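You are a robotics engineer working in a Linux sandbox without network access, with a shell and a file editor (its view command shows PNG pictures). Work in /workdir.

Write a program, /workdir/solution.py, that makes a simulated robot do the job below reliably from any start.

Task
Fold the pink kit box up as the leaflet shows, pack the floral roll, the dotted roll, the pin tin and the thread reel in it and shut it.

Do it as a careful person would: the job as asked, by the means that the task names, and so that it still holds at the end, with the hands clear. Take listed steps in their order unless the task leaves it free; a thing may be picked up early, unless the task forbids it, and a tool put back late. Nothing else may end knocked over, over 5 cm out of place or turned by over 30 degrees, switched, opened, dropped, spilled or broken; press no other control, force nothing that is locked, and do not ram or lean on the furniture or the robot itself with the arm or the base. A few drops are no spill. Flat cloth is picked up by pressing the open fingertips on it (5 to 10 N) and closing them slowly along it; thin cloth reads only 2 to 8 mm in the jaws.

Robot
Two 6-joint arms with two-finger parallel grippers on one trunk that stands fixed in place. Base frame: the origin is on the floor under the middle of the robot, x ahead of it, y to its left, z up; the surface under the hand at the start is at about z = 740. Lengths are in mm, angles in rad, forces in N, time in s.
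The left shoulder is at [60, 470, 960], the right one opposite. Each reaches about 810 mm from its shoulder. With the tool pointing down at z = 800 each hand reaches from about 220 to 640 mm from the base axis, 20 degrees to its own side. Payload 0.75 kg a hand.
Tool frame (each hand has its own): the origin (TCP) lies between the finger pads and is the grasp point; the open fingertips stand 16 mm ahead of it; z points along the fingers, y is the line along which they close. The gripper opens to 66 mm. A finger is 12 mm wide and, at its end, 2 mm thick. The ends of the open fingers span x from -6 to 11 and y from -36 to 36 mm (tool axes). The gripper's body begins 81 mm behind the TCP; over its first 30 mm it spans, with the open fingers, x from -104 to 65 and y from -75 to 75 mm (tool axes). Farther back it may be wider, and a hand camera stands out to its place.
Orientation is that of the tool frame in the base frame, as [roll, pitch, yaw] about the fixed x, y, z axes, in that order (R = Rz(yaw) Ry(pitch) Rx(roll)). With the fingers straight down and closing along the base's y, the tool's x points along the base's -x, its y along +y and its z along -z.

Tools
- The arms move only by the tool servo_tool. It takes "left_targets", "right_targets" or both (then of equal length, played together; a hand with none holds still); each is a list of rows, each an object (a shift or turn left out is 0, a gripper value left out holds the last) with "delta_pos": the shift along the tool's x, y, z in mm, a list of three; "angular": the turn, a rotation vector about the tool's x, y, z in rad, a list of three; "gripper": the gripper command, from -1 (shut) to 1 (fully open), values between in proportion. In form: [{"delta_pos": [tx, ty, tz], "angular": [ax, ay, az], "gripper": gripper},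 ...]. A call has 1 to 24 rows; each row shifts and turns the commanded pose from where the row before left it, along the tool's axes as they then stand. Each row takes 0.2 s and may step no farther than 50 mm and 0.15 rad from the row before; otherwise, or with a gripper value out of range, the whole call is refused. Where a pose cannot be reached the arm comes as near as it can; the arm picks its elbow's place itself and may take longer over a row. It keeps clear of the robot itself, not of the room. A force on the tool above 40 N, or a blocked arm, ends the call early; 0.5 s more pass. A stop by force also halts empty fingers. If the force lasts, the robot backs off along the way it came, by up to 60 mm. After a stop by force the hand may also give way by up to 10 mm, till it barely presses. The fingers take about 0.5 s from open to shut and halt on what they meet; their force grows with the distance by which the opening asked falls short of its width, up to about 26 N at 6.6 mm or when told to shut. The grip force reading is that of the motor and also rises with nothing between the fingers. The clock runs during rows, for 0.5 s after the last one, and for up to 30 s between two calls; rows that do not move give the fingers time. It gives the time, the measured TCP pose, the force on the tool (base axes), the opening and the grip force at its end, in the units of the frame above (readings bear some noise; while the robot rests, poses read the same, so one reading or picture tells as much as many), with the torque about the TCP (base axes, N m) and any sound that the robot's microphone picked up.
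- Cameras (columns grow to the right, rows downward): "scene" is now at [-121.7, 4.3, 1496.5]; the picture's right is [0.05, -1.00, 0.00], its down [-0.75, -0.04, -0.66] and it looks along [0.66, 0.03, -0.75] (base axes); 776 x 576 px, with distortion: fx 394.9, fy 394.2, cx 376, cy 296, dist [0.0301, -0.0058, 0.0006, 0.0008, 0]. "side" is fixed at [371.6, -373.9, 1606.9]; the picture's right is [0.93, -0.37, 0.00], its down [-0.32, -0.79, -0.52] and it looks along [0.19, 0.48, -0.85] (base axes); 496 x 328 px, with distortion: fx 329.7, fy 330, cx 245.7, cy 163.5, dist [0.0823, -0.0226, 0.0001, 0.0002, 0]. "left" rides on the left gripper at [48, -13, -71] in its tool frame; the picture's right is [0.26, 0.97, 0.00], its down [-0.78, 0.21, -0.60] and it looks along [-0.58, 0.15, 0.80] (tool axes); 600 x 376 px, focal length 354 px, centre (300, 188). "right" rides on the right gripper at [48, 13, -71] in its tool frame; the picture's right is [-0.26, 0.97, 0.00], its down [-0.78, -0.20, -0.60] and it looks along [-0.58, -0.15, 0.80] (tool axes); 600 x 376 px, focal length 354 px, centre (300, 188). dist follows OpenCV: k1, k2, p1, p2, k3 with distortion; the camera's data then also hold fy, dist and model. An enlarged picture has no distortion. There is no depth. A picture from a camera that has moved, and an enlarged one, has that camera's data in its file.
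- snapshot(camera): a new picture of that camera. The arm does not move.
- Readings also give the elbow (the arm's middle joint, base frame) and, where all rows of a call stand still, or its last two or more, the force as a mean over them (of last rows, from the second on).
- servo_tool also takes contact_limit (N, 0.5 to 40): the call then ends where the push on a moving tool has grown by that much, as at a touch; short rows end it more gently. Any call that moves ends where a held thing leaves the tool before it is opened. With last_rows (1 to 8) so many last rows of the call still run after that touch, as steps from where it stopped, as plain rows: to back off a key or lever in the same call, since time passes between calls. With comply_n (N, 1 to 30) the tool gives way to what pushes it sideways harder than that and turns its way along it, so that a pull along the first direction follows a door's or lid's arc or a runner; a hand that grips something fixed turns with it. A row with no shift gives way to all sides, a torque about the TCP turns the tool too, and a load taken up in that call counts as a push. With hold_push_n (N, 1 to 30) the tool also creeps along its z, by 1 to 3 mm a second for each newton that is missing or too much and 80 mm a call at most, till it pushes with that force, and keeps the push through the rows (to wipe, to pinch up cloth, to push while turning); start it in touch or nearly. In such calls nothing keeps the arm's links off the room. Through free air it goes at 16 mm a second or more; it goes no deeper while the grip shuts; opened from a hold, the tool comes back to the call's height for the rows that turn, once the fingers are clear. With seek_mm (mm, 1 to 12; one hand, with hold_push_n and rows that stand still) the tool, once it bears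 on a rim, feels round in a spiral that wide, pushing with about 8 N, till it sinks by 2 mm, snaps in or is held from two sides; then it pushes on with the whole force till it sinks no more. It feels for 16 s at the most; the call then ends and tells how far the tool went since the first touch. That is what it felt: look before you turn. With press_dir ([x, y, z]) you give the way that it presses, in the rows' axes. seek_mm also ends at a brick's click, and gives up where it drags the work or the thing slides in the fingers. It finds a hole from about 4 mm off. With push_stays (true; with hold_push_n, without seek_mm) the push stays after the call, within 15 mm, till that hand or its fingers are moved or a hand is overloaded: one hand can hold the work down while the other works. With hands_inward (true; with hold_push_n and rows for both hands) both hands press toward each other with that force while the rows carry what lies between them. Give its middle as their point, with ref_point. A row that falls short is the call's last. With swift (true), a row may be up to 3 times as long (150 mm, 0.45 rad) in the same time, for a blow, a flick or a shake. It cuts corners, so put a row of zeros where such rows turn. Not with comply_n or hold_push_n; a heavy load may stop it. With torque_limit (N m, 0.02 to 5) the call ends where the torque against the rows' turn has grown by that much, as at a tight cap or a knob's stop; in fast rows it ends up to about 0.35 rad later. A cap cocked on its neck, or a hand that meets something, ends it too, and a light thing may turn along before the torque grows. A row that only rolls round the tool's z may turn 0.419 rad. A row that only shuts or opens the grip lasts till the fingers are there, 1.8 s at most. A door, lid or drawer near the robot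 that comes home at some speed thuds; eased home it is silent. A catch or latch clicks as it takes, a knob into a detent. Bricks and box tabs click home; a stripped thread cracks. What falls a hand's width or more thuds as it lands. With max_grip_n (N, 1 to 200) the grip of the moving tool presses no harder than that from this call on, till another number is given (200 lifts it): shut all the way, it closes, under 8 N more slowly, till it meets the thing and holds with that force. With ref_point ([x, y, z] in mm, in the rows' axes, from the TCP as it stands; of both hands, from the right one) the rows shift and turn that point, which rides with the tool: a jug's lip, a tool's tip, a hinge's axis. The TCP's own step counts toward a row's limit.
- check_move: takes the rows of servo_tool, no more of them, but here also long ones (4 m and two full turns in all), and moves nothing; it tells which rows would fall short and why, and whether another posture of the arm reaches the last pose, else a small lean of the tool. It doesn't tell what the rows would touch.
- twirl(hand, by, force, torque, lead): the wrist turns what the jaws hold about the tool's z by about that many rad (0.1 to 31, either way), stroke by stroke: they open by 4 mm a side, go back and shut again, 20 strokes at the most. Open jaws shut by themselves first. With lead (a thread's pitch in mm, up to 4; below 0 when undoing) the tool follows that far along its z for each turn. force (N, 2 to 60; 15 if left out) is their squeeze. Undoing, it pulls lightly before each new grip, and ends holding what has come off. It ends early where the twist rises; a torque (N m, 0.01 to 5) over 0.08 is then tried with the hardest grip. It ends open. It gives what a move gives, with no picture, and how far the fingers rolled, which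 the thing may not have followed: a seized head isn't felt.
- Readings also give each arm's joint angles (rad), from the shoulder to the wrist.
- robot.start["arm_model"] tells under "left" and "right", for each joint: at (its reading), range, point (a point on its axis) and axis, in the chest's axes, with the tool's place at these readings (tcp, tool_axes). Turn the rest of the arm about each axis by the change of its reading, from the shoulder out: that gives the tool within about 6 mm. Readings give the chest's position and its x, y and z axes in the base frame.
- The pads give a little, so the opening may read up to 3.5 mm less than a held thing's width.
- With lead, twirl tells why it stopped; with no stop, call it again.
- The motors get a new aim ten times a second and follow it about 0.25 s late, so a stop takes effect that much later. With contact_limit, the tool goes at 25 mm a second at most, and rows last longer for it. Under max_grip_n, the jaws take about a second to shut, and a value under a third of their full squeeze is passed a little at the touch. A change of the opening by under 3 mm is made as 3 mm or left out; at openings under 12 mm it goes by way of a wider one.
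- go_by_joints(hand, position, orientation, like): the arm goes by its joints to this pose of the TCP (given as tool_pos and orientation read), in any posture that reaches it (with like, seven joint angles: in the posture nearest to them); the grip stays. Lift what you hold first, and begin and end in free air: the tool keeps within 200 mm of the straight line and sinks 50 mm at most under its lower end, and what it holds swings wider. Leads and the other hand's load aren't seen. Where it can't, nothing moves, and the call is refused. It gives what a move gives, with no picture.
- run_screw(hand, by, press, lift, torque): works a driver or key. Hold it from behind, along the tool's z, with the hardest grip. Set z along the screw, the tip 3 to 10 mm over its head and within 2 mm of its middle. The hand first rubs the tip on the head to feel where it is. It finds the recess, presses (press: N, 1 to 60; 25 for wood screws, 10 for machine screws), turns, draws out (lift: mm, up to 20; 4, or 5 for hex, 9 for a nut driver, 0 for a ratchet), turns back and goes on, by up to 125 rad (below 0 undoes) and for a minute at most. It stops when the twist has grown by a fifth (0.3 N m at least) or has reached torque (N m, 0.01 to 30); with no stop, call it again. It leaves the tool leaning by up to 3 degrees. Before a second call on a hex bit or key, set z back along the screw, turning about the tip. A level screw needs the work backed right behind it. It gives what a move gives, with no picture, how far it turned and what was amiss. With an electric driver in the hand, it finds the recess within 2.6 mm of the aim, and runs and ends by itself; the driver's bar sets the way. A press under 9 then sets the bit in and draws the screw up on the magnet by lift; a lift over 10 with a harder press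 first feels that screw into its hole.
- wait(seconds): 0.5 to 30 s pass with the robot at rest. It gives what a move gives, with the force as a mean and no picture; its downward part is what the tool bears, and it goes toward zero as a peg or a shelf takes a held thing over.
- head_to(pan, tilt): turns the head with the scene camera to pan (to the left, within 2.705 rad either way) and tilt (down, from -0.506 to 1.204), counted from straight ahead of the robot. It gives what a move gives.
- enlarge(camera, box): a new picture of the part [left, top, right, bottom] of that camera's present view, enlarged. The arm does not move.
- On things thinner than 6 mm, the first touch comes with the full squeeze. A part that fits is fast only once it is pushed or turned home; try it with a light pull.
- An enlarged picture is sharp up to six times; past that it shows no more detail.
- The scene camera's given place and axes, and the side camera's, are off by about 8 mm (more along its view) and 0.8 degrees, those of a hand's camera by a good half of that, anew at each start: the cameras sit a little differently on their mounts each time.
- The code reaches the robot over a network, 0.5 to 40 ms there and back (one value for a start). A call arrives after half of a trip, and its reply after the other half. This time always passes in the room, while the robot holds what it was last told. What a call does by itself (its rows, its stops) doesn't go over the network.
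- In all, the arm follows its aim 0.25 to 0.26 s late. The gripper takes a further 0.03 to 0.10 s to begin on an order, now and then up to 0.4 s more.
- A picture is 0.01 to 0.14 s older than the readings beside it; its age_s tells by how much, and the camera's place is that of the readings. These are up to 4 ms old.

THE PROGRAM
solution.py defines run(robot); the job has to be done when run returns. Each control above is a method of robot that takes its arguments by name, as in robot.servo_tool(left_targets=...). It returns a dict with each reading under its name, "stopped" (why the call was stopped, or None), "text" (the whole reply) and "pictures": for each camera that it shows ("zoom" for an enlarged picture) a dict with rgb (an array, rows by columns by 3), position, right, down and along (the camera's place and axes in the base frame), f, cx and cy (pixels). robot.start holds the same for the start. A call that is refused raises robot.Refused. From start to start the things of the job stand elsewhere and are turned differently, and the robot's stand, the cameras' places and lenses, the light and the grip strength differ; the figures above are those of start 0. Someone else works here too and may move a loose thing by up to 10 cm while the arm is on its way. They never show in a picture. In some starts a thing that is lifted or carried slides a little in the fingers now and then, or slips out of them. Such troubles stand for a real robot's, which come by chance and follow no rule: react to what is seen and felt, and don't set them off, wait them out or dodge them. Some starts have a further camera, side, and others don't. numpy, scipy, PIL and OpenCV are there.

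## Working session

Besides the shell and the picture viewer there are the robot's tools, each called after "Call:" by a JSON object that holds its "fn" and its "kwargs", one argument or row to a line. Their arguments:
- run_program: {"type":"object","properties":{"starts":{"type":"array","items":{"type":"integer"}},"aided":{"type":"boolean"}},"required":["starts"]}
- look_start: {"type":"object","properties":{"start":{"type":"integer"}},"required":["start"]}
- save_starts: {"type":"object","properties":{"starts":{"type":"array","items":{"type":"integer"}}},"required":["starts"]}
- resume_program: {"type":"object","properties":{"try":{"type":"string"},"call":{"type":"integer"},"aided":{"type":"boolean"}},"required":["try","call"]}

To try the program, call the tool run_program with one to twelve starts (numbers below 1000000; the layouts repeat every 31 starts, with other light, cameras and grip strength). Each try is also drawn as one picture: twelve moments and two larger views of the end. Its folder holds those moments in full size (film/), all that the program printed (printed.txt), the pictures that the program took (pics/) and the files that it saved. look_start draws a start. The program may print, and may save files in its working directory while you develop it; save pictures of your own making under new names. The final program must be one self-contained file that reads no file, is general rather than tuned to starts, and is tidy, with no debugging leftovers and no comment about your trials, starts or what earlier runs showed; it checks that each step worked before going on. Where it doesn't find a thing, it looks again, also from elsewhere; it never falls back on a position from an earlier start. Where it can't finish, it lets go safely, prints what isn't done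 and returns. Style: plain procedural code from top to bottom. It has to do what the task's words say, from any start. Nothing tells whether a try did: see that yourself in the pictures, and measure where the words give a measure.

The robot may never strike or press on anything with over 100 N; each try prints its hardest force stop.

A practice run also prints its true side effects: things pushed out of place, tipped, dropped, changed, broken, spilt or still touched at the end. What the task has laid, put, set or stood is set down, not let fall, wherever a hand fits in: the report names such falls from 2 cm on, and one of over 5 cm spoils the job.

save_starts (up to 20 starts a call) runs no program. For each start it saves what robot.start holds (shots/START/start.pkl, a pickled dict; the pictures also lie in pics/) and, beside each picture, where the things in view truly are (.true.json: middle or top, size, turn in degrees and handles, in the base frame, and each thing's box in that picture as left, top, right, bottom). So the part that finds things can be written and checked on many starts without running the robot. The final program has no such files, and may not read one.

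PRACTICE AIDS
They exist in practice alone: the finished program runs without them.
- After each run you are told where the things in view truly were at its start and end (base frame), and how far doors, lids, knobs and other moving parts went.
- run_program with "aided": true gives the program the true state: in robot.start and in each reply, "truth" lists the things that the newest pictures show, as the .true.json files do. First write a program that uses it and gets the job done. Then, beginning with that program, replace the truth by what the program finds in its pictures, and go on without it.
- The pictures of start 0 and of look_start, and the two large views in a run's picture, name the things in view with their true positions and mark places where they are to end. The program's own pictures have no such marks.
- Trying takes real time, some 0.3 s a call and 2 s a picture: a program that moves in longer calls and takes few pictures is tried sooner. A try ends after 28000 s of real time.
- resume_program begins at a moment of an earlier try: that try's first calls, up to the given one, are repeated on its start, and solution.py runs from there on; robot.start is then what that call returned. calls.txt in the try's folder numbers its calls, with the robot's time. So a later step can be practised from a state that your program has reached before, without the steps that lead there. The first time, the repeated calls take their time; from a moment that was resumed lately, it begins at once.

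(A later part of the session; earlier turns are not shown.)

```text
truly, at the end (base frame, mm): pink kit box middle [387.0, 53.0, 741.0], turned 4.0 degrees; floral roll middle [443.0, 63.0, 757.0], turned 4.0 degrees; pink kit box inside top [387.0, 55.0, 743.0], turned 4.0 degrees; dotted roll middle [329.0, 53.0, 757.0], turned -176.0 degrees; pin tin middle [389.0, 36.0, 753.0], turned 4.0 degrees; thread reel middle [385.0, 94.0, 760.0], turned -28.0 degrees; pink kit box left front ear middle [319.0, -25.0, 764.0], turned to 89.6 degrees (shut 90.0, open 0.0); pink kit box wall top middle [392.0, -20.0, 786.0], turned to 94.9 degrees (shut 90.0, open 0.0); pink kit box left back ear middle [306.0, 121.0, 764.0], turned to 89.4 degrees (shut 90.0, open 0.0); pink kit box back wall middle [381.0, 131.0, 764.0], turned to 87.4 degrees (shut 90.0, open 0.0); pink kit box front wall middle [392.0, -23.0, 764.0], turned to 89.4 degrees (shut 90.0, open 0.0); pink kit box inner wall middle [392.0, -16.0, 764.0], turned to 84.2 degrees (shut 90.0, open 0.0); pink kit box lid flap middle [391.0, -12.0, 762.0], turned to 84.4 degrees (shut 90.0, open 0.0); pink kit box right back ear middle [457.0, 132.0, 763.0], turned to 89.5 degrees (shut 90.0, open 0.0); pink kit box right front ear middle [464.0, -15.0, 763.0], turned to 89.6 degrees (shut 90.0, open 0.0); pink kit box left side middle [285.0, 46.0, 764.0], turned to 89.8 degrees (shut 90.0, open 0.0)
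truly, parts that move: pink kit box left front ear turns from 90 (shut) to 0 (open) degrees: -0 at the start, -11.8 to 147.6 on the way, 89.6 at the end; pink kit box wall top turns from 90 (shut) to 0 (open) degrees: -0 at the start, -0 to 95 on the way, 94.9 at the end; pink kit box front wall turns from 90 (shut) to 0 (open) degrees: -0 at the start, -0.1 to 90.6 on the way, 89.4 at the end; pink kit box inner wall turns from 90 (shut) to 0 (open) degrees: 0 at the start, 0 to 111 on the way, 84.2 at the end; pink kit box left side turns from 90 (shut) to 0 (open) degrees: 0 at the start, 0 to 140.1 on the way, 89.8 at the end; pink kit box left back ear turns from 90 (shut) to 0 (open) degrees: 0 at the start, -11.8 to 155.3 on the way, 89.4 at the end; pink kit box right front ear turns from 90 (shut) to 0 (open) degrees: -0 at the start, -10.1 to 149.9 on the way, 89.6 at the end; pink kit box back wall turns from 90 (shut) to 0 (open) degrees: -0 at the start, -0.3 to 90.6 on the way, 87.4 at the end
The box is folded, packed and shut.

start 241: the program ran to its end; ended at 1058 s after 534 calls; force stops 0; side effects: none; picture: runs/093_start241/film.png
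truly, at the start (base frame, mm): pink kit box middle [453.0, 213.0, 741.0], turned 21.0 degrees; floral roll middle [535.0, -123.0, 754.0], turned 173.0 degrees; pink kit box inside top [452.0, 214.0, 743.0], turned 21.0 degrees; dotted roll middle [524.0, -223.0, 754.0], turned -102.0 degrees; pin tin middle [335.0, -192.0, 750.0], turned -83.0 degrees; thread reel middle [376.0, -117.0, 757.0], turned -141.0 degrees; pink kit box left front ear middle [373.0, 73.0, 741.0], turned to -0.0 degrees (shut 90.0, open 0.0); pink kit box left side middle [337.0, 168.0, 741.0], turned to 0.0 degrees (shut 90.0, open 0.0); pink kit box front wall middle [488.0, 120.0, 741.0], turned to -0.0 degrees (shut 90.0, open 0.0); pink kit box left back ear middle [302.0, 261.0, 741.0], turned to 0.0 degrees (shut 90.0, open 0.0); pink kit box wall top middle [498.0, 96.0, 741.0], turned to -0.0 degrees (shut 90.0, open 0.0); pink kit box inner wall middle [507.0, 72.0, 741.0], turned to 0.0 degrees (shut 90.0, open 0.0); pink kit box back wall middle [417.0, 306.0, 741.0], turned to -0.0 degrees (shut 90.0, open 0.0); pink kit box left lid wing middle [276.0, 355.0, 741.0], turned to 0.0 degrees (shut 90.0, open 0.0); pink kit box right front ear middle [605.0, 162.0, 741.0], turned to -0.0 degrees (shut 90.0, open 0.0); pink kit box right side middle [569.0, 257.0, 741.0], turned to 0.0 degrees (shut 90.0, open 0.0)
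truly, at the end (base frame, mm): pink kit box middle [380.0, 54.0, 741.0], turned 0.0 degrees; floral roll middle [439.0, 61.0, 757.0], turned 179.0 degrees; pink kit box inside top [380.0, 55.0, 743.0], turned 0.0 degrees; dotted roll middle [322.0, 57.0, 757.0], turned 1.0 degrees; pin tin middle [380.0, 38.0, 753.0], turned 0.0 degrees; thread reel middle [379.0, 98.0, 760.0], turned -110.0 degrees; pink kit box wall top middle [380.0, -20.0, 786.0], turned to 94.9 degrees (shut 90.0, open 0.0); pink kit box left front ear middle [307.0, -20.0, 764.0], turned to 89.6 degrees (shut 90.0, open 0.0); pink kit box left back ear middle [304.0, 127.0, 764.0], turned to 89.6 degrees (shut 90.0, open 0.0); pink kit box back wall middle [380.0, 131.0, 764.0], turned to 87.5 degrees (shut 90.0, open 0.0); pink kit box front wall middle [380.0, -23.0, 764.0], turned to 89.4 degrees (shut 90.0, open 0.0); pink kit box inner wall middle [380.0, -16.0, 764.0], turned to 84.2 degrees (shut 90.0, open 0.0); pink kit box lid flap middle [380.0, -12.0, 762.0], turned to 84.4 degrees (shut 90.0, open 0.0); pink kit box right front ear middle [452.0, -20.0, 763.0], turned to 89.6 degrees (shut 90.0, open 0.0); pink kit box right back ear middle [455.0, 127.0, 763.0], turned to 90.0 degrees (shut 90.0, open 0.0); pink kit box lid middle [380.0, 61.0, 783.0], turned to 95.2 degrees (shut 90.0, open 0.0)
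truly, parts that move: pink kit box left front ear turns from 90 (shut) to 0 (open) degrees: -0 at the start, -10.3 to 154.1 on the way, 89.6 at the end; pink kit box left side turns from 90 (shut) to 0 (open) degrees: 0 at the start, 0 to 139.3 on the way, 89.8 at the end; pink kit box front wall turns from 90 (shut) to 0 (open) degrees: -0 at the start, -0.1 to 90.6 on the way, 89.4 at the end; pink kit box left back ear turns from 90 (shut) to 0 (open) degrees: 0 at the start, -10.3 to 153.1 on the way, 89.6 at the end; pink kit box wall top turns from 90 (shut) to 0 (open) degrees: -0 at the start, -0 to 94.9 on the way, 94.9 at the end; pink kit box inner wall turns from 90 (shut) to 0 (open) degrees: 0 at the start, 0 to 112.1 on the way, 84.2 at the end; pink kit box back wall turns from 90 (shut) to 0 (open) degrees: -0 at the start, -0.2 to 90.6 on the way, 87.5 at the end; pink kit box left lid wing turns from 90 (shut) to 0 (open) degrees: 0 at the start, 0 to 171.8 on the way, 102.2 at the end
The box is folded, packed and shut.

start 242: the program ran to its end; ended at 1110 s after 562 calls; force stops 0; side effects: none; picture: runs/093_start242/film.png
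truly, at the start (base frame, mm): pink kit box middle [401.0, 349.0, 741.0], turned 39.0 degrees; floral roll middle [451.0, 29.0, 754.0], turned 105.0 degrees; pink kit box inside top [400.0, 350.0, 743.0], turned 39.0 degrees; dotted roll middle [453.0, -93.0, 754.0], turned 30.0 degrees; pin tin middle [286.0, -88.0, 750.0], turned -112.0 degrees; thread reel middle [269.0, 32.0, 757.0], turned -156.0 degrees; pink kit box back wall middle [339.0, 426.0, 741.0], turned to -0.0 degrees (shut 90.0, open 0.0); pink kit box right back ear middle [436.0, 503.0, 741.0], turned to 0.0 degrees (shut 90.0, open 0.0); pink kit box right side middle [498.0, 426.0, 741.0], turned to 0.0 degrees (shut 90.0, open 0.0); pink kit box lid middle [280.0, 500.0, 741.0], turned to 0.0 degrees (shut 90.0, open 0.0); pink kit box right lid wing middle [368.0, 573.0, 741.0], turned to 0.0 degrees (shut 90.0, open 0.0); pink kit box front wall middle [463.0, 271.0, 741.0], turned to -0.0 degrees (shut 90.0, open 0.0); pink kit box right front ear middle [561.0, 346.0, 741.0], turned to -0.0 degrees (shut 90.0, open 0.0); pink kit box left back ear middle [242.0, 349.0, 741.0], turned to 0.0 degrees (shut 90.0, open 0.0); pink kit box left side middle [304.0, 271.0, 741.0], turned to 0.0 degrees (shut 90.0, open 0.0); pink kit box wall top middle [479.0, 251.0, 741.0], turned to -0.0 degrees (shut 90.0, open 0.0)
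truly, at the end (base frame, mm): pink kit box middle [394.0, 64.0, 741.0], turned 2.0 degrees; floral roll middle [452.0, 73.0, 757.0], turned -178.0 degrees; pink kit box inside top [394.0, 65.0, 743.0], turned 2.0 degrees; dotted roll middle [335.0, 65.0, 757.0], turned 2.0 degrees; pin tin middle [392.0, 48.0, 753.0], turned 1.0 degrees; thread reel middle [394.0, 108.0, 760.0], turned -153.0 degrees; pink kit box left back ear middle [316.0, 135.0, 764.0], turned to 89.6 degrees (shut 90.0, open 0.0); pink kit box back wall middle [392.0, 141.0, 764.0], turned to 87.5 degrees (shut 90.0, open 0.0); pink kit box left front ear middle [323.0, -12.0, 764.0], turned to 89.6 degrees (shut 90.0, open 0.0); pink kit box wall top middle [396.0, -10.0, 786.0], turned to 93.9 degrees (shut 90.0, open 0.0); pink kit box front wall middle [396.0, -13.0, 764.0], turned to 89.4 degrees (shut 90.0, open 0.0); pink kit box right back ear middle [467.0, 139.0, 764.0], turned to 90.1 degrees (shut 90.0, open 0.0); pink kit box inner wall middle [396.0, -6.0, 764.0], turned to 85.2 degrees (shut 90.0, open 0.0); pink kit box lid flap middle [396.0, -1.0, 762.0], turned to 84.4 degrees (shut 90.0, open 0.0); pink kit box right front ear middle [468.0, -7.0, 764.0], turned to 89.6 degrees (shut 90.0, open 0.0); pink kit box lid middle [394.0, 71.0, 783.0], turned to 95.2 degrees (shut 90.0, open 0.0)
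truly, parts that move: pink kit box back wall turns from 90 (shut) to 0 (open) degrees: -0 at the start, -0.4 to 90.8 on the way, 87.5 at the end; pink kit box right back ear turns from 90 (shut) to 0 (open) degrees: 0 at the start, -10.5 to 163.1 on the way, 90.1 at the end; pink kit box right side turns from 90 (shut) to 0 (open) degrees: 0 at the start, 0 to 139.5 on the way, 90.9 at the end; pink kit box lid turns from 90 (shut) to 0 (open) degrees: 0 at the start, -0.1 to 95.2 on the way, 95.2 at the end; pink kit box right lid wing turns from 90 (shut) to 0 (open) degrees: 0 at the start, 0 to 167.5 on the way, 99.6 at the end; pink kit box front wall turns from 90 (shut) to 0 (open) degrees: -0 at the start, -0.1 to 90.7 on the way, 89.4 at the end; pink kit box right front ear turns from 90 (shut) to 0 (open) degrees: -0 at the start, -10.5 to 154.2 on the way, 89.6 at the end; pink kit box left back ear turns from 90 (shut) to 0 (open) degrees: 0 at the start, -9.1 to 158.8 on the way, 89.6 at the end
The box is folded, packed and shut.

start 243: the program ran to its end; ended at 1128 s after 556 calls; force stops 0; side effects: none; picture: runs/093_start243/film.png
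truly, at the start (base frame, mm): pink kit box middle [449.0, 349.0, 741.0], turned -1.0 degrees; floral roll middle [552.0, 23.0, 754.0], turned -109.0 degrees; pink kit box inside top [449.0, 351.0, 743.0], turned -1.0 degrees; dotted roll middle [558.0, -91.0, 754.0], turned 7.0 degrees; pin tin middle [441.0, -81.0, 750.0], turned -121.0 degrees; thread reel middle [432.0, 37.0, 757.0], turned 174.0 degrees; pink kit box front wall middle [447.0, 250.0, 741.0], turned to -0.0 degrees (shut 90.0, open 0.0); pink kit box wall top middle [446.0, 224.0, 741.0], turned to -0.0 degrees (shut 90.0, open 0.0); pink kit box inner wall middle [446.0, 199.0, 741.0], turned to 0.0 degrees (shut 90.0, open 0.0); pink kit box left front ear middle [323.0, 250.0, 741.0], turned to -0.0 degrees (shut 90.0, open 0.0); pink kit box right front ear middle [571.0, 245.0, 741.0], turned to -0.0 degrees (shut 90.0, open 0.0); pink kit box left side middle [325.0, 352.0, 741.0], turned to 0.0 degrees (shut 90.0, open 0.0); pink kit box right side middle [573.0, 347.0, 741.0], turned to 0.0 degrees (shut 90.0, open 0.0); pink kit box back wall middle [451.0, 449.0, 741.0], turned to -0.0 degrees (shut 90.0, open 0.0); pink kit box left back ear middle [327.0, 451.0, 741.0], turned to 0.0 degrees (shut 90.0, open 0.0); pink kit box right back ear middle [575.0, 445.0, 741.0], turned to 0.0 degrees (shut 90.0, open 0.0)
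truly, at the end (base frame, mm): pink kit box middle [383.0, 48.0, 741.0], turned -1.0 degrees; floral roll middle [440.0, 55.0, 757.0], turned 179.0 degrees; pink kit box inside top [383.0, 50.0, 743.0], turned -1.0 degrees; dotted roll middle [324.0, 52.0, 757.0], turned -1.0 degrees; pin tin middle [383.0, 30.0, 753.0], turned 3.0 degrees; thread reel middle [386.0, 94.0, 760.0], turned -156.0 degrees; pink kit box wall top middle [382.0, -25.0, 786.0], turned to 94.9 degrees (shut 90.0, open 0.0); pink kit box left front ear middle [309.0, -24.0, 764.0], turned to 89.6 degrees (shut 90.0, open 0.0); pink kit box front wall middle [382.0, -28.0, 764.0], turned to 89.4 degrees (shut 90.0, open 0.0); pink kit box left back ear middle [308.0, 123.0, 764.0], turned to 89.6 degrees (shut 90.0, open 0.0); pink kit box inner wall middle [382.0, -21.0, 764.0], turned to 84.2 degrees (shut 90.0, open 0.0); pink kit box back wall middle [385.0, 126.0, 764.0], turned to 87.4 degrees (shut 90.0, open 0.0); pink kit box lid flap middle [382.0, -17.0, 762.0], turned to 84.4 degrees (shut 90.0, open 0.0); pink kit box right front ear middle [454.0, -26.0, 763.0], turned to 89.6 degrees (shut 90.0, open 0.0); pink kit box right back ear middle [460.0, 120.0, 763.0], turned to 89.5 degrees (shut 90.0, open 0.0); pink kit box lid middle [383.0, 55.0, 783.0], turned to 95.2 degrees (shut 90.0, open 0.0)
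truly, parts that move: pink kit box front wall turns from 90 (shut) to 0 (open) degrees: -0 at the start, -0.1 to 91.3 on the way, 89.4 at the end; pink kit box wall top turns from 90 (shut) to 0 (open) degrees: -0 at the start, -0 to 95 on the way, 94.9 at the end; pink kit box inner wall turns from 90 (shut) to 0 (open) degrees: 0 at the start, 0 to 111.3 on the way, 84.2 at the end; pink kit box left front ear turns from 90 (shut) to 0 (open) degrees: -0 at the start, -9.3 to 142.7 on the way, 89.6 at the end; pink kit box right front ear turns from 90 (shut) to 0 (open) degrees: -0 at the start, -11.2 to 148.6 on the way, 89.6 at the end; pink kit box left side turns from 90 (shut) to 0 (open) degrees: 0 at the start, 0 to 138.9 on the way, 89.8 at the end; pink kit box right side turns from 90 (shut) to 0 (open) degrees: 0 at the start, 0 to 139.8 on the way, 91.4 at the end; pink kit box back wall turns from 90 (shut) to 0 (open) degrees: -0 at the start, -0.9 to 90.6 on the way, 87.4 at the end
The box is folded, packed and shut.

start 244: the program ran to its end; ended at 1109 s after 557 calls; force stops 1, the hardest at 51 N; side effects: none; picture: runs/093_start244/film.png
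truly, at the start (base frame, mm): pink kit box middle [315.0, 170.0, 741.0], turned -102.0 degrees; floral roll middle [422.0, -86.0, 754.0], turned 93.0 degrees; pink kit box inside top [316.0, 169.0, 743.0], turned -102.0 degrees; dotted roll middle [441.0, -198.0, 754.0], turned 52.0 degrees; pin tin middle [305.0, -154.0, 750.0], turned -84.0 degrees; thread reel middle [305.0, -61.0, 757.0], turned 176.0 degrees; pink kit box back wall middle [412.0, 149.0, 741.0], turned to -0.0 degrees (shut 90.0, open 0.0); pink kit box front wall middle [218.0, 191.0, 741.0], turned to -0.0 degrees (shut 90.0, open 0.0); pink kit box right side middle [289.0, 48.0, 741.0], turned to 0.0 degrees (shut 90.0, open 0.0); pink kit box wall top middle [192.0, 196.0, 741.0], turned to -0.0 degrees (shut 90.0, open 0.0); pink kit box left side middle [341.0, 291.0, 741.0], turned to 0.0 degrees (shut 90.0, open 0.0); pink kit box right back ear middle [385.0, 28.0, 741.0], turned to 0.0 degrees (shut 90.0, open 0.0); pink kit box inner wall middle [168.0, 201.0, 741.0], turned to -0.0 degrees (shut 90.0, open 0.0); pink kit box right front ear middle [189.0, 70.0, 741.0], turned to -0.0 degrees (shut 90.0, open 0.0); pink kit box left back ear middle [437.0, 270.0, 741.0], turned to 0.0 degrees (shut 90.0, open 0.0); pink kit box left front ear middle [241.0, 312.0, 741.0], turned to -0.0 degrees (shut 90.0, open 0.0)
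truly, at the end (base frame, mm): pink kit box middle [401.0, 52.0, 742.0], turned 0.0 degrees; floral roll middle [458.0, 59.0, 757.0], turned 179.0 degrees; pink kit box inside top [401.0, 53.0, 743.0], turned 0.0 degrees; dotted roll middle [342.0, 56.0, 757.0], turned -180.0 degrees; pin tin middle [400.0, 34.0, 753.0], turned 0.0 degrees; thread reel middle [402.0, 96.0, 760.0], turned -33.0 degrees; pink kit box left front ear middle [327.0, -21.0, 764.0], turned to 89.6 degrees (shut 90.0, open 0.0); pink kit box wall top middle [400.0, -22.0, 786.0], turned to 94.9 degrees (shut 90.0, open 0.0); pink kit box left back ear middle [325.0, 126.0, 764.0], turned to 89.6 degrees (shut 90.0, open 0.0); pink kit box front wall middle [400.0, -25.0, 764.0], turned to 89.4 degrees (shut 90.0, open 0.0); pink kit box back wall middle [401.0, 129.0, 764.0], turned to 87.4 degrees (shut 90.0, open 0.0); pink kit box inner wall middle [400.0, -18.0, 764.0], turned to 84.2 degrees (shut 90.0, open 0.0); pink kit box lid flap middle [400.0, -13.0, 762.0], turned to 84.4 degrees (shut 90.0, open 0.0); pink kit box right front ear middle [473.0, -22.0, 764.0], turned to 89.6 degrees (shut 90.0, open 0.0); pink kit box right back ear middle [477.0, 125.0, 763.0], turned to 89.4 degrees (shut 90.0, open 0.0); pink kit box left lid wing middle [306.0, 57.0, 766.0], turned to 96.5 degrees (shut 90.0, open 0.0)
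truly, parts that move: pink kit box back wall turns from 90 (shut) to 0 (open) degrees: -0 at the start, -0.6 to 90.6 on the way, 87.4 at the end; pink kit box front wall turns from 90 (shut) to 0 (open) degrees: -0 at the start, -0.1 to 92 on the way, 89.4 at the end; pink kit box right side turns from 90 (shut) to 0 (open) degrees: 0 at the start, 0 to 139.2 on the way, 90.9 at the end; pink kit box wall top turns from 90 (shut) to 0 (open) degrees: -0 at the start, -0 to 95 on the way, 94.9 at the end; pink kit box left side turns from 90 (shut) to 0 (open) degrees: 0 at the start, 0 to 136.7 on the way, 89.8 at the end; pink kit box right back ear turns from 90 (shut) to 0 (open) degrees: 0 at the start, -10 to 153.7 on the way, 89.4 at the end; pink kit box inner wall turns from 90 (shut) to 0 (open) degrees: -0 at the start, -0 to 111.5 on the way, 84.2 at the end; pink kit box right front ear turns from 90 (shut) to 0 (open) degrees: -0 at the start, -10 to 151.2 on the way, 89.6 at the end
The box is folded, packed and shut.

start 245: the program ran to its end; ended at 1131 s after 566 calls; force stops 0; side effects: none; picture: runs/093_start245/film.png
truly, at the start (base frame, mm): pink kit box middle [407.0, 340.0, 741.0], turned -93.0 degrees; floral roll middle [470.0, 33.0, 754.0], turned 46.0 degrees; pink kit box inside top [409.0, 340.0, 743.0], turned -93.0 degrees; dotted roll middle [471.0, -60.0, 754.0], turned 83.0 degrees; pin tin middle [362.0, -104.0, 750.0], turned -74.0 degrees; thread reel middle [320.0, -5.0, 757.0], turned -151.0 degrees; pink kit box back wall middle [506.0, 335.0, 741.0], turned to -0.0 degrees (shut 90.0, open 0.0); pink kit box left side middle [413.0, 464.0, 741.0], turned to 0.0 degrees (shut 90.0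, open 0.0); pink kit box left back ear middle [512.0, 459.0, 741.0], turned to 0.0 degrees (shut 90.0, open 0.0); pink kit box front wall middle [308.0, 345.0, 741.0], turned to -0.0 degrees (shut 90.0, open 0.0); pink kit box wall top middle [282.0, 346.0, 741.0], turned to -0.0 degrees (shut 90.0, open 0.0); pink kit box left front ear middle [312.0, 469.0, 741.0], turned to -0.0 degrees (shut 90.0, open 0.0); pink kit box right side middle [401.0, 216.0, 741.0], turned to 0.0 degrees (shut 90.0, open 0.0); pink kit box right back ear middle [500.0, 211.0, 741.0], turned to 0.0 degrees (shut 90.0, open 0.0); pink kit box inner wall middle [257.0, 347.0, 741.0], turned to 0.0 degrees (shut 90.0, open 0.0); pink kit box lid middle [600.0, 331.0, 741.0], turned to 0.0 degrees (shut 90.0, open 0.0)
truly, at the end (base frame, mm): pink kit box middle [381.0, 46.0, 741.0], turned 2.0 degrees; floral roll middle [438.0, 54.0, 757.0], turned 2.0 degrees; pink kit box inside top [381.0, 48.0, 743.0], turned 2.0 degrees; dotted roll middle [321.0, 46.0, 757.0], turned -178.0 degrees; pin tin middle [381.0, 30.0, 753.0], turned 2.0 degrees; thread reel middle [380.0, 89.0, 760.0], turned -120.0 degrees; pink kit box left front ear middle [310.0, -29.0, 764.0], turned to 89.6 degrees (shut 90.0, open 0.0); pink kit box wall top middle [383.0, -28.0, 786.0], turned to 94.9 degrees (shut 90.0, open 0.0); pink kit box front wall middle [383.0, -31.0, 764.0], turned to 89.4 degrees (shut 90.0, open 0.0); pink kit box inner wall middle [383.0, -24.0, 764.0], turned to 84.2 degrees (shut 90.0, open 0.0); pink kit box lid flap middle [383.0, -19.0, 762.0], turned to 84.4 degrees (shut 90.0, open 0.0); pink kit box left back ear middle [303.0, 117.0, 764.0], turned to 89.4 degrees (shut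 90.0, open 0.0); pink kit box back wall middle [379.0, 123.0, 764.0], turned to 87.4 degrees (shut 90.0, open 0.0); pink kit box right front ear middle [455.0, -26.0, 763.0], turned to 89.6 degrees (shut 90.0, open 0.0); pink kit box right back ear middle [455.0, 121.0, 763.0], turned to 89.8 degrees (shut 90.0, open 0.0); pink kit box left side middle [280.0, 43.0, 764.0], turned to 89.8 degrees (shut 90.0, open 0.0)
truly, parts that move: pink kit box back wall turns from 90 (shut) to 0 (open) degrees: -0 at the start, -0.3 to 90.6 on the way, 87.4 at the end; pink kit box left side turns from 90 (shut) to 0 (open) degrees: 0 at the start, 0 to 137.7 on the way, 89.8 at the end; pink kit box left back ear turns from 90 (shut) to 0 (open) degrees: 0 at the start, -6.8 to 152 on the way, 89.4 at the end; pink kit box front wall turns from 90 (shut) to 0 (open) degrees: -0 at the start, -0.1 to 91.2 on the way, 89.4 at the end; pink kit box wall top turns from 90 (shut) to 0 (open) degrees: -0 at the start, -0 to 94.9 on the way, 94.9 at the end; pink kit box left front ear turns from 90 (shut) to 0 (open) degrees: -0 at the start, -6.9 to 145 on the way, 89.6 at the end; pink kit box right side turns from 90 (shut) to 0 (open) degrees: 0 at the start, 0 to 140.7 on the way, 91.3 at the end; pink kit box right back ear turns from 90 (shut) to 0 (open) degrees: 0 at the start, -13.2 to 154.9 on the way, 89.8 at the end
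The box is folded, packed and shut.

start 246: the program ran to its end; ended at 1068 s after 527 calls; force stops 0; side effects: none; picture: runs/093_start246/film.png
truly, at the start (base frame, mm): pink kit box middle [396.0, 364.0, 741.0], turned -167.0 degrees; floral roll middle [475.0, 19.0, 754.0], turned -80.0 degrees; pink kit box inside top [396.0, 363.0, 743.0], turned -167.0 degrees; dotted roll middle [462.0, -72.0, 754.0], turned -52.0 degrees; pin tin middle [312.0, -47.0, 750.0], turned -102.0 degrees; thread reel middle [291.0, 24.0, 757.0], turned -159.0 degrees; pink kit box right side middle [275.0, 337.0, 741.0], turned to 0.0 degrees (shut 90.0, open 0.0); pink kit box right front ear middle [252.0, 436.0, 741.0], turned to -0.0 degrees (shut 90.0, open 0.0); pink kit box right back ear middle [297.0, 241.0, 741.0], turned to 0.0 degrees (shut 90.0, open 0.0); pink kit box front wall middle [373.0, 461.0, 741.0], turned to -0.0 degrees (shut 90.0, open 0.0); pink kit box back wall middle [418.0, 268.0, 741.0], turned to -0.0 degrees (shut 90.0, open 0.0); pink kit box lid flap middle [459.0, 89.0, 741.0], turned to 0.0 degrees (shut 90.0, open 0.0); pink kit box wall top middle [367.0, 486.0, 741.0], turned to -0.0 degrees (shut 90.0, open 0.0); pink kit box right lid wing middle [328.0, 148.0, 741.0], turned to 0.0 degrees (shut 90.0, open 0.0); pink kit box inner wall middle [362.0, 511.0, 741.0], turned to 0.0 degrees (shut 90.0, open 0.0); pink kit box lid middle [439.0, 176.0, 741.0], turned to 0.0 degrees (shut 90.0, open 0.0)
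truly, at the end (base frame, mm): pink kit box middle [380.0, 53.0, 741.0], turned 2.0 degrees; floral roll middle [437.0, 63.0, 757.0], turned 2.0 degrees; pink kit box inside top [380.0, 55.0, 743.0], turned 2.0 degrees; dotted roll middle [321.0, 55.0, 757.0], turned 2.0 degrees; pin tin middle [380.0, 37.0, 753.0], turned 2.0 degrees; thread reel middle [381.0, 100.0, 760.0], turned -132.0 degrees; pink kit box wall top middle [382.0, -20.0, 786.0], turned to 94.8 degrees (shut 90.0, open 0.0); pink kit box left front ear middle [309.0, -22.0, 764.0], turned to 89.6 degrees (shut 90.0, open 0.0); pink kit box front wall middle [382.0, -23.0, 764.0], turned to 89.4 degrees (shut 90.0, open 0.0); pink kit box left back ear middle [302.0, 125.0, 764.0], turned to 89.4 degrees (shut 90.0, open 0.0); pink kit box back wall middle [378.0, 131.0, 764.0], turned to 87.3 degrees (shut 90.0, open 0.0); pink kit box inner wall middle [382.0, -16.0, 764.0], turned to 84.2 degrees (shut 90.0, open 0.0); pink kit box lid flap middle [382.0, -12.0, 766.0], turned to 85.9 degrees (shut 90.0, open 0.0); pink kit box right front ear middle [454.0, -18.0, 763.0], turned to 89.6 degrees (shut 90.0, open 0.0); pink kit box right back ear middle [453.0, 129.0, 763.0], turned to 89.5 degrees (shut 90.0, open 0.0); pink kit box lid middle [380.0, 61.0, 785.0], turned to 93.6 degrees (shut 90.0, open 0.0)
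truly, parts that move: pink kit box right side turns from 90 (shut) to 0 (open) degrees: 0 at the start, 0 to 139.4 on the way, 91.5 at the end; pink kit box right front ear turns from 90 (shut) to 0 (open) degrees: -0 at the start, -10.4 to 144.1 on the way, 89.6 at the end; pink kit box right back ear turns from 90 (shut) to 0 (open) degrees: 0 at the start, -10.3 to 146.9 on the way, 89.5 at the end; pink kit box front wall turns from 90 (shut) to 0 (open) degrees: -0 at the start, -0.1 to 90.6 on the way, 89.4 at the end; pink kit box back wall turns from 90 (shut) to 0 (open) degrees: -0 at the start, -0.8 to 90.6 on the way, 87.3 at the end; pink kit box lid flap turns from 90 (shut) to 0 (open) degrees: 0 at the start, 0 to 115.7 on the way, 85.9 at the end; pink kit box wall top turns from 90 (shut) to 0 (open) degrees: -0 at the start, -0 to 94.9 on the way, 94.8 at the end; pink kit box right lid wing turns from 90 (shut) to 0 (open) degrees: 0 at the start, 0 to 166.3 on the way, 99.2 at the end
The box is folded, packed and shut.
```

```bash
cd /workdir && cmp solution.py dev/final_093.py && echo same && wc -l solution.py && python3 -c "import ast;ast.parse(open('solution.py').read())" && grep -nE "open\(|imwrite|pickle|truth|np\.save|np\.load" solution.py; ls runs/093_start244; cat runs/093_start244/printed.txt; for d in runs/093_*; do echo $d: $(cat $d/printed.txt | tr '\n' '|'); done
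```

```text
same
1854 solution.py
calls.txt
film
film.png
pics
printed.txt
solution.py
The box is folded, packed and shut.
runs/093_start235: The box is folded, packed and shut.|
runs/093_start236: The box is folded, packed and shut.|
runs/093_start237: The box is folded, packed and shut.|
runs/093_start238: The box is folded, packed and shut.|
runs/093_start239: The box is folded, packed and shut.|
runs/093_start240: The box is folded, packed and shut.|
runs/093_start241: The box is folded, packed and shut.|
runs/093_start242: The box is folded, packed and shut.|
runs/093_start243: The box is folded, packed and shut.|
runs/093_start244: The box is folded, packed and shut.|
runs/093_start245: The box is folded, packed and shut.|
runs/093_start246: The box is folded, packed and shut.|
```

View /workdir/runs/093_start244/film.png

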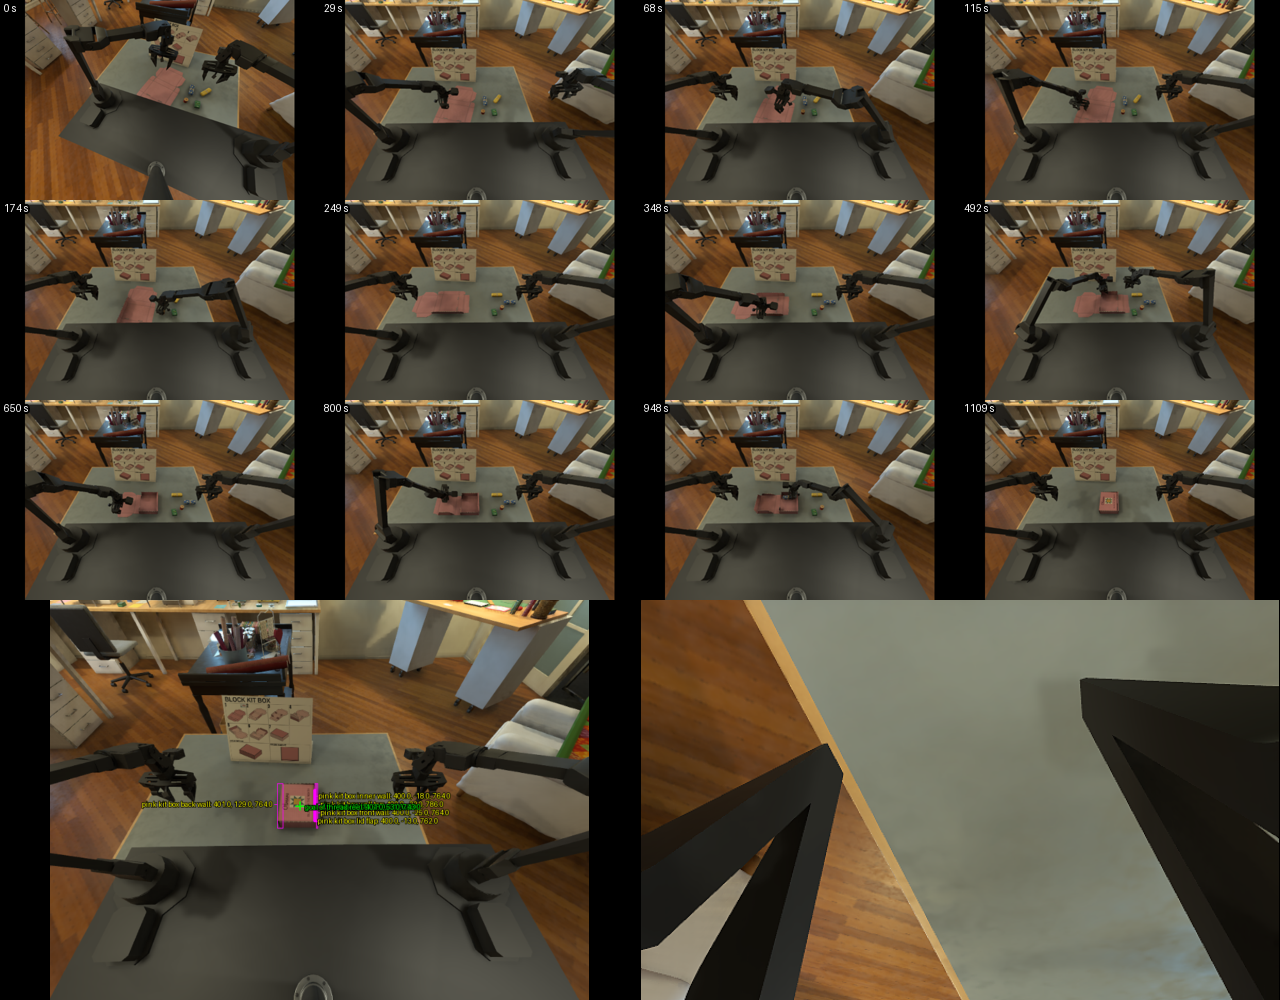

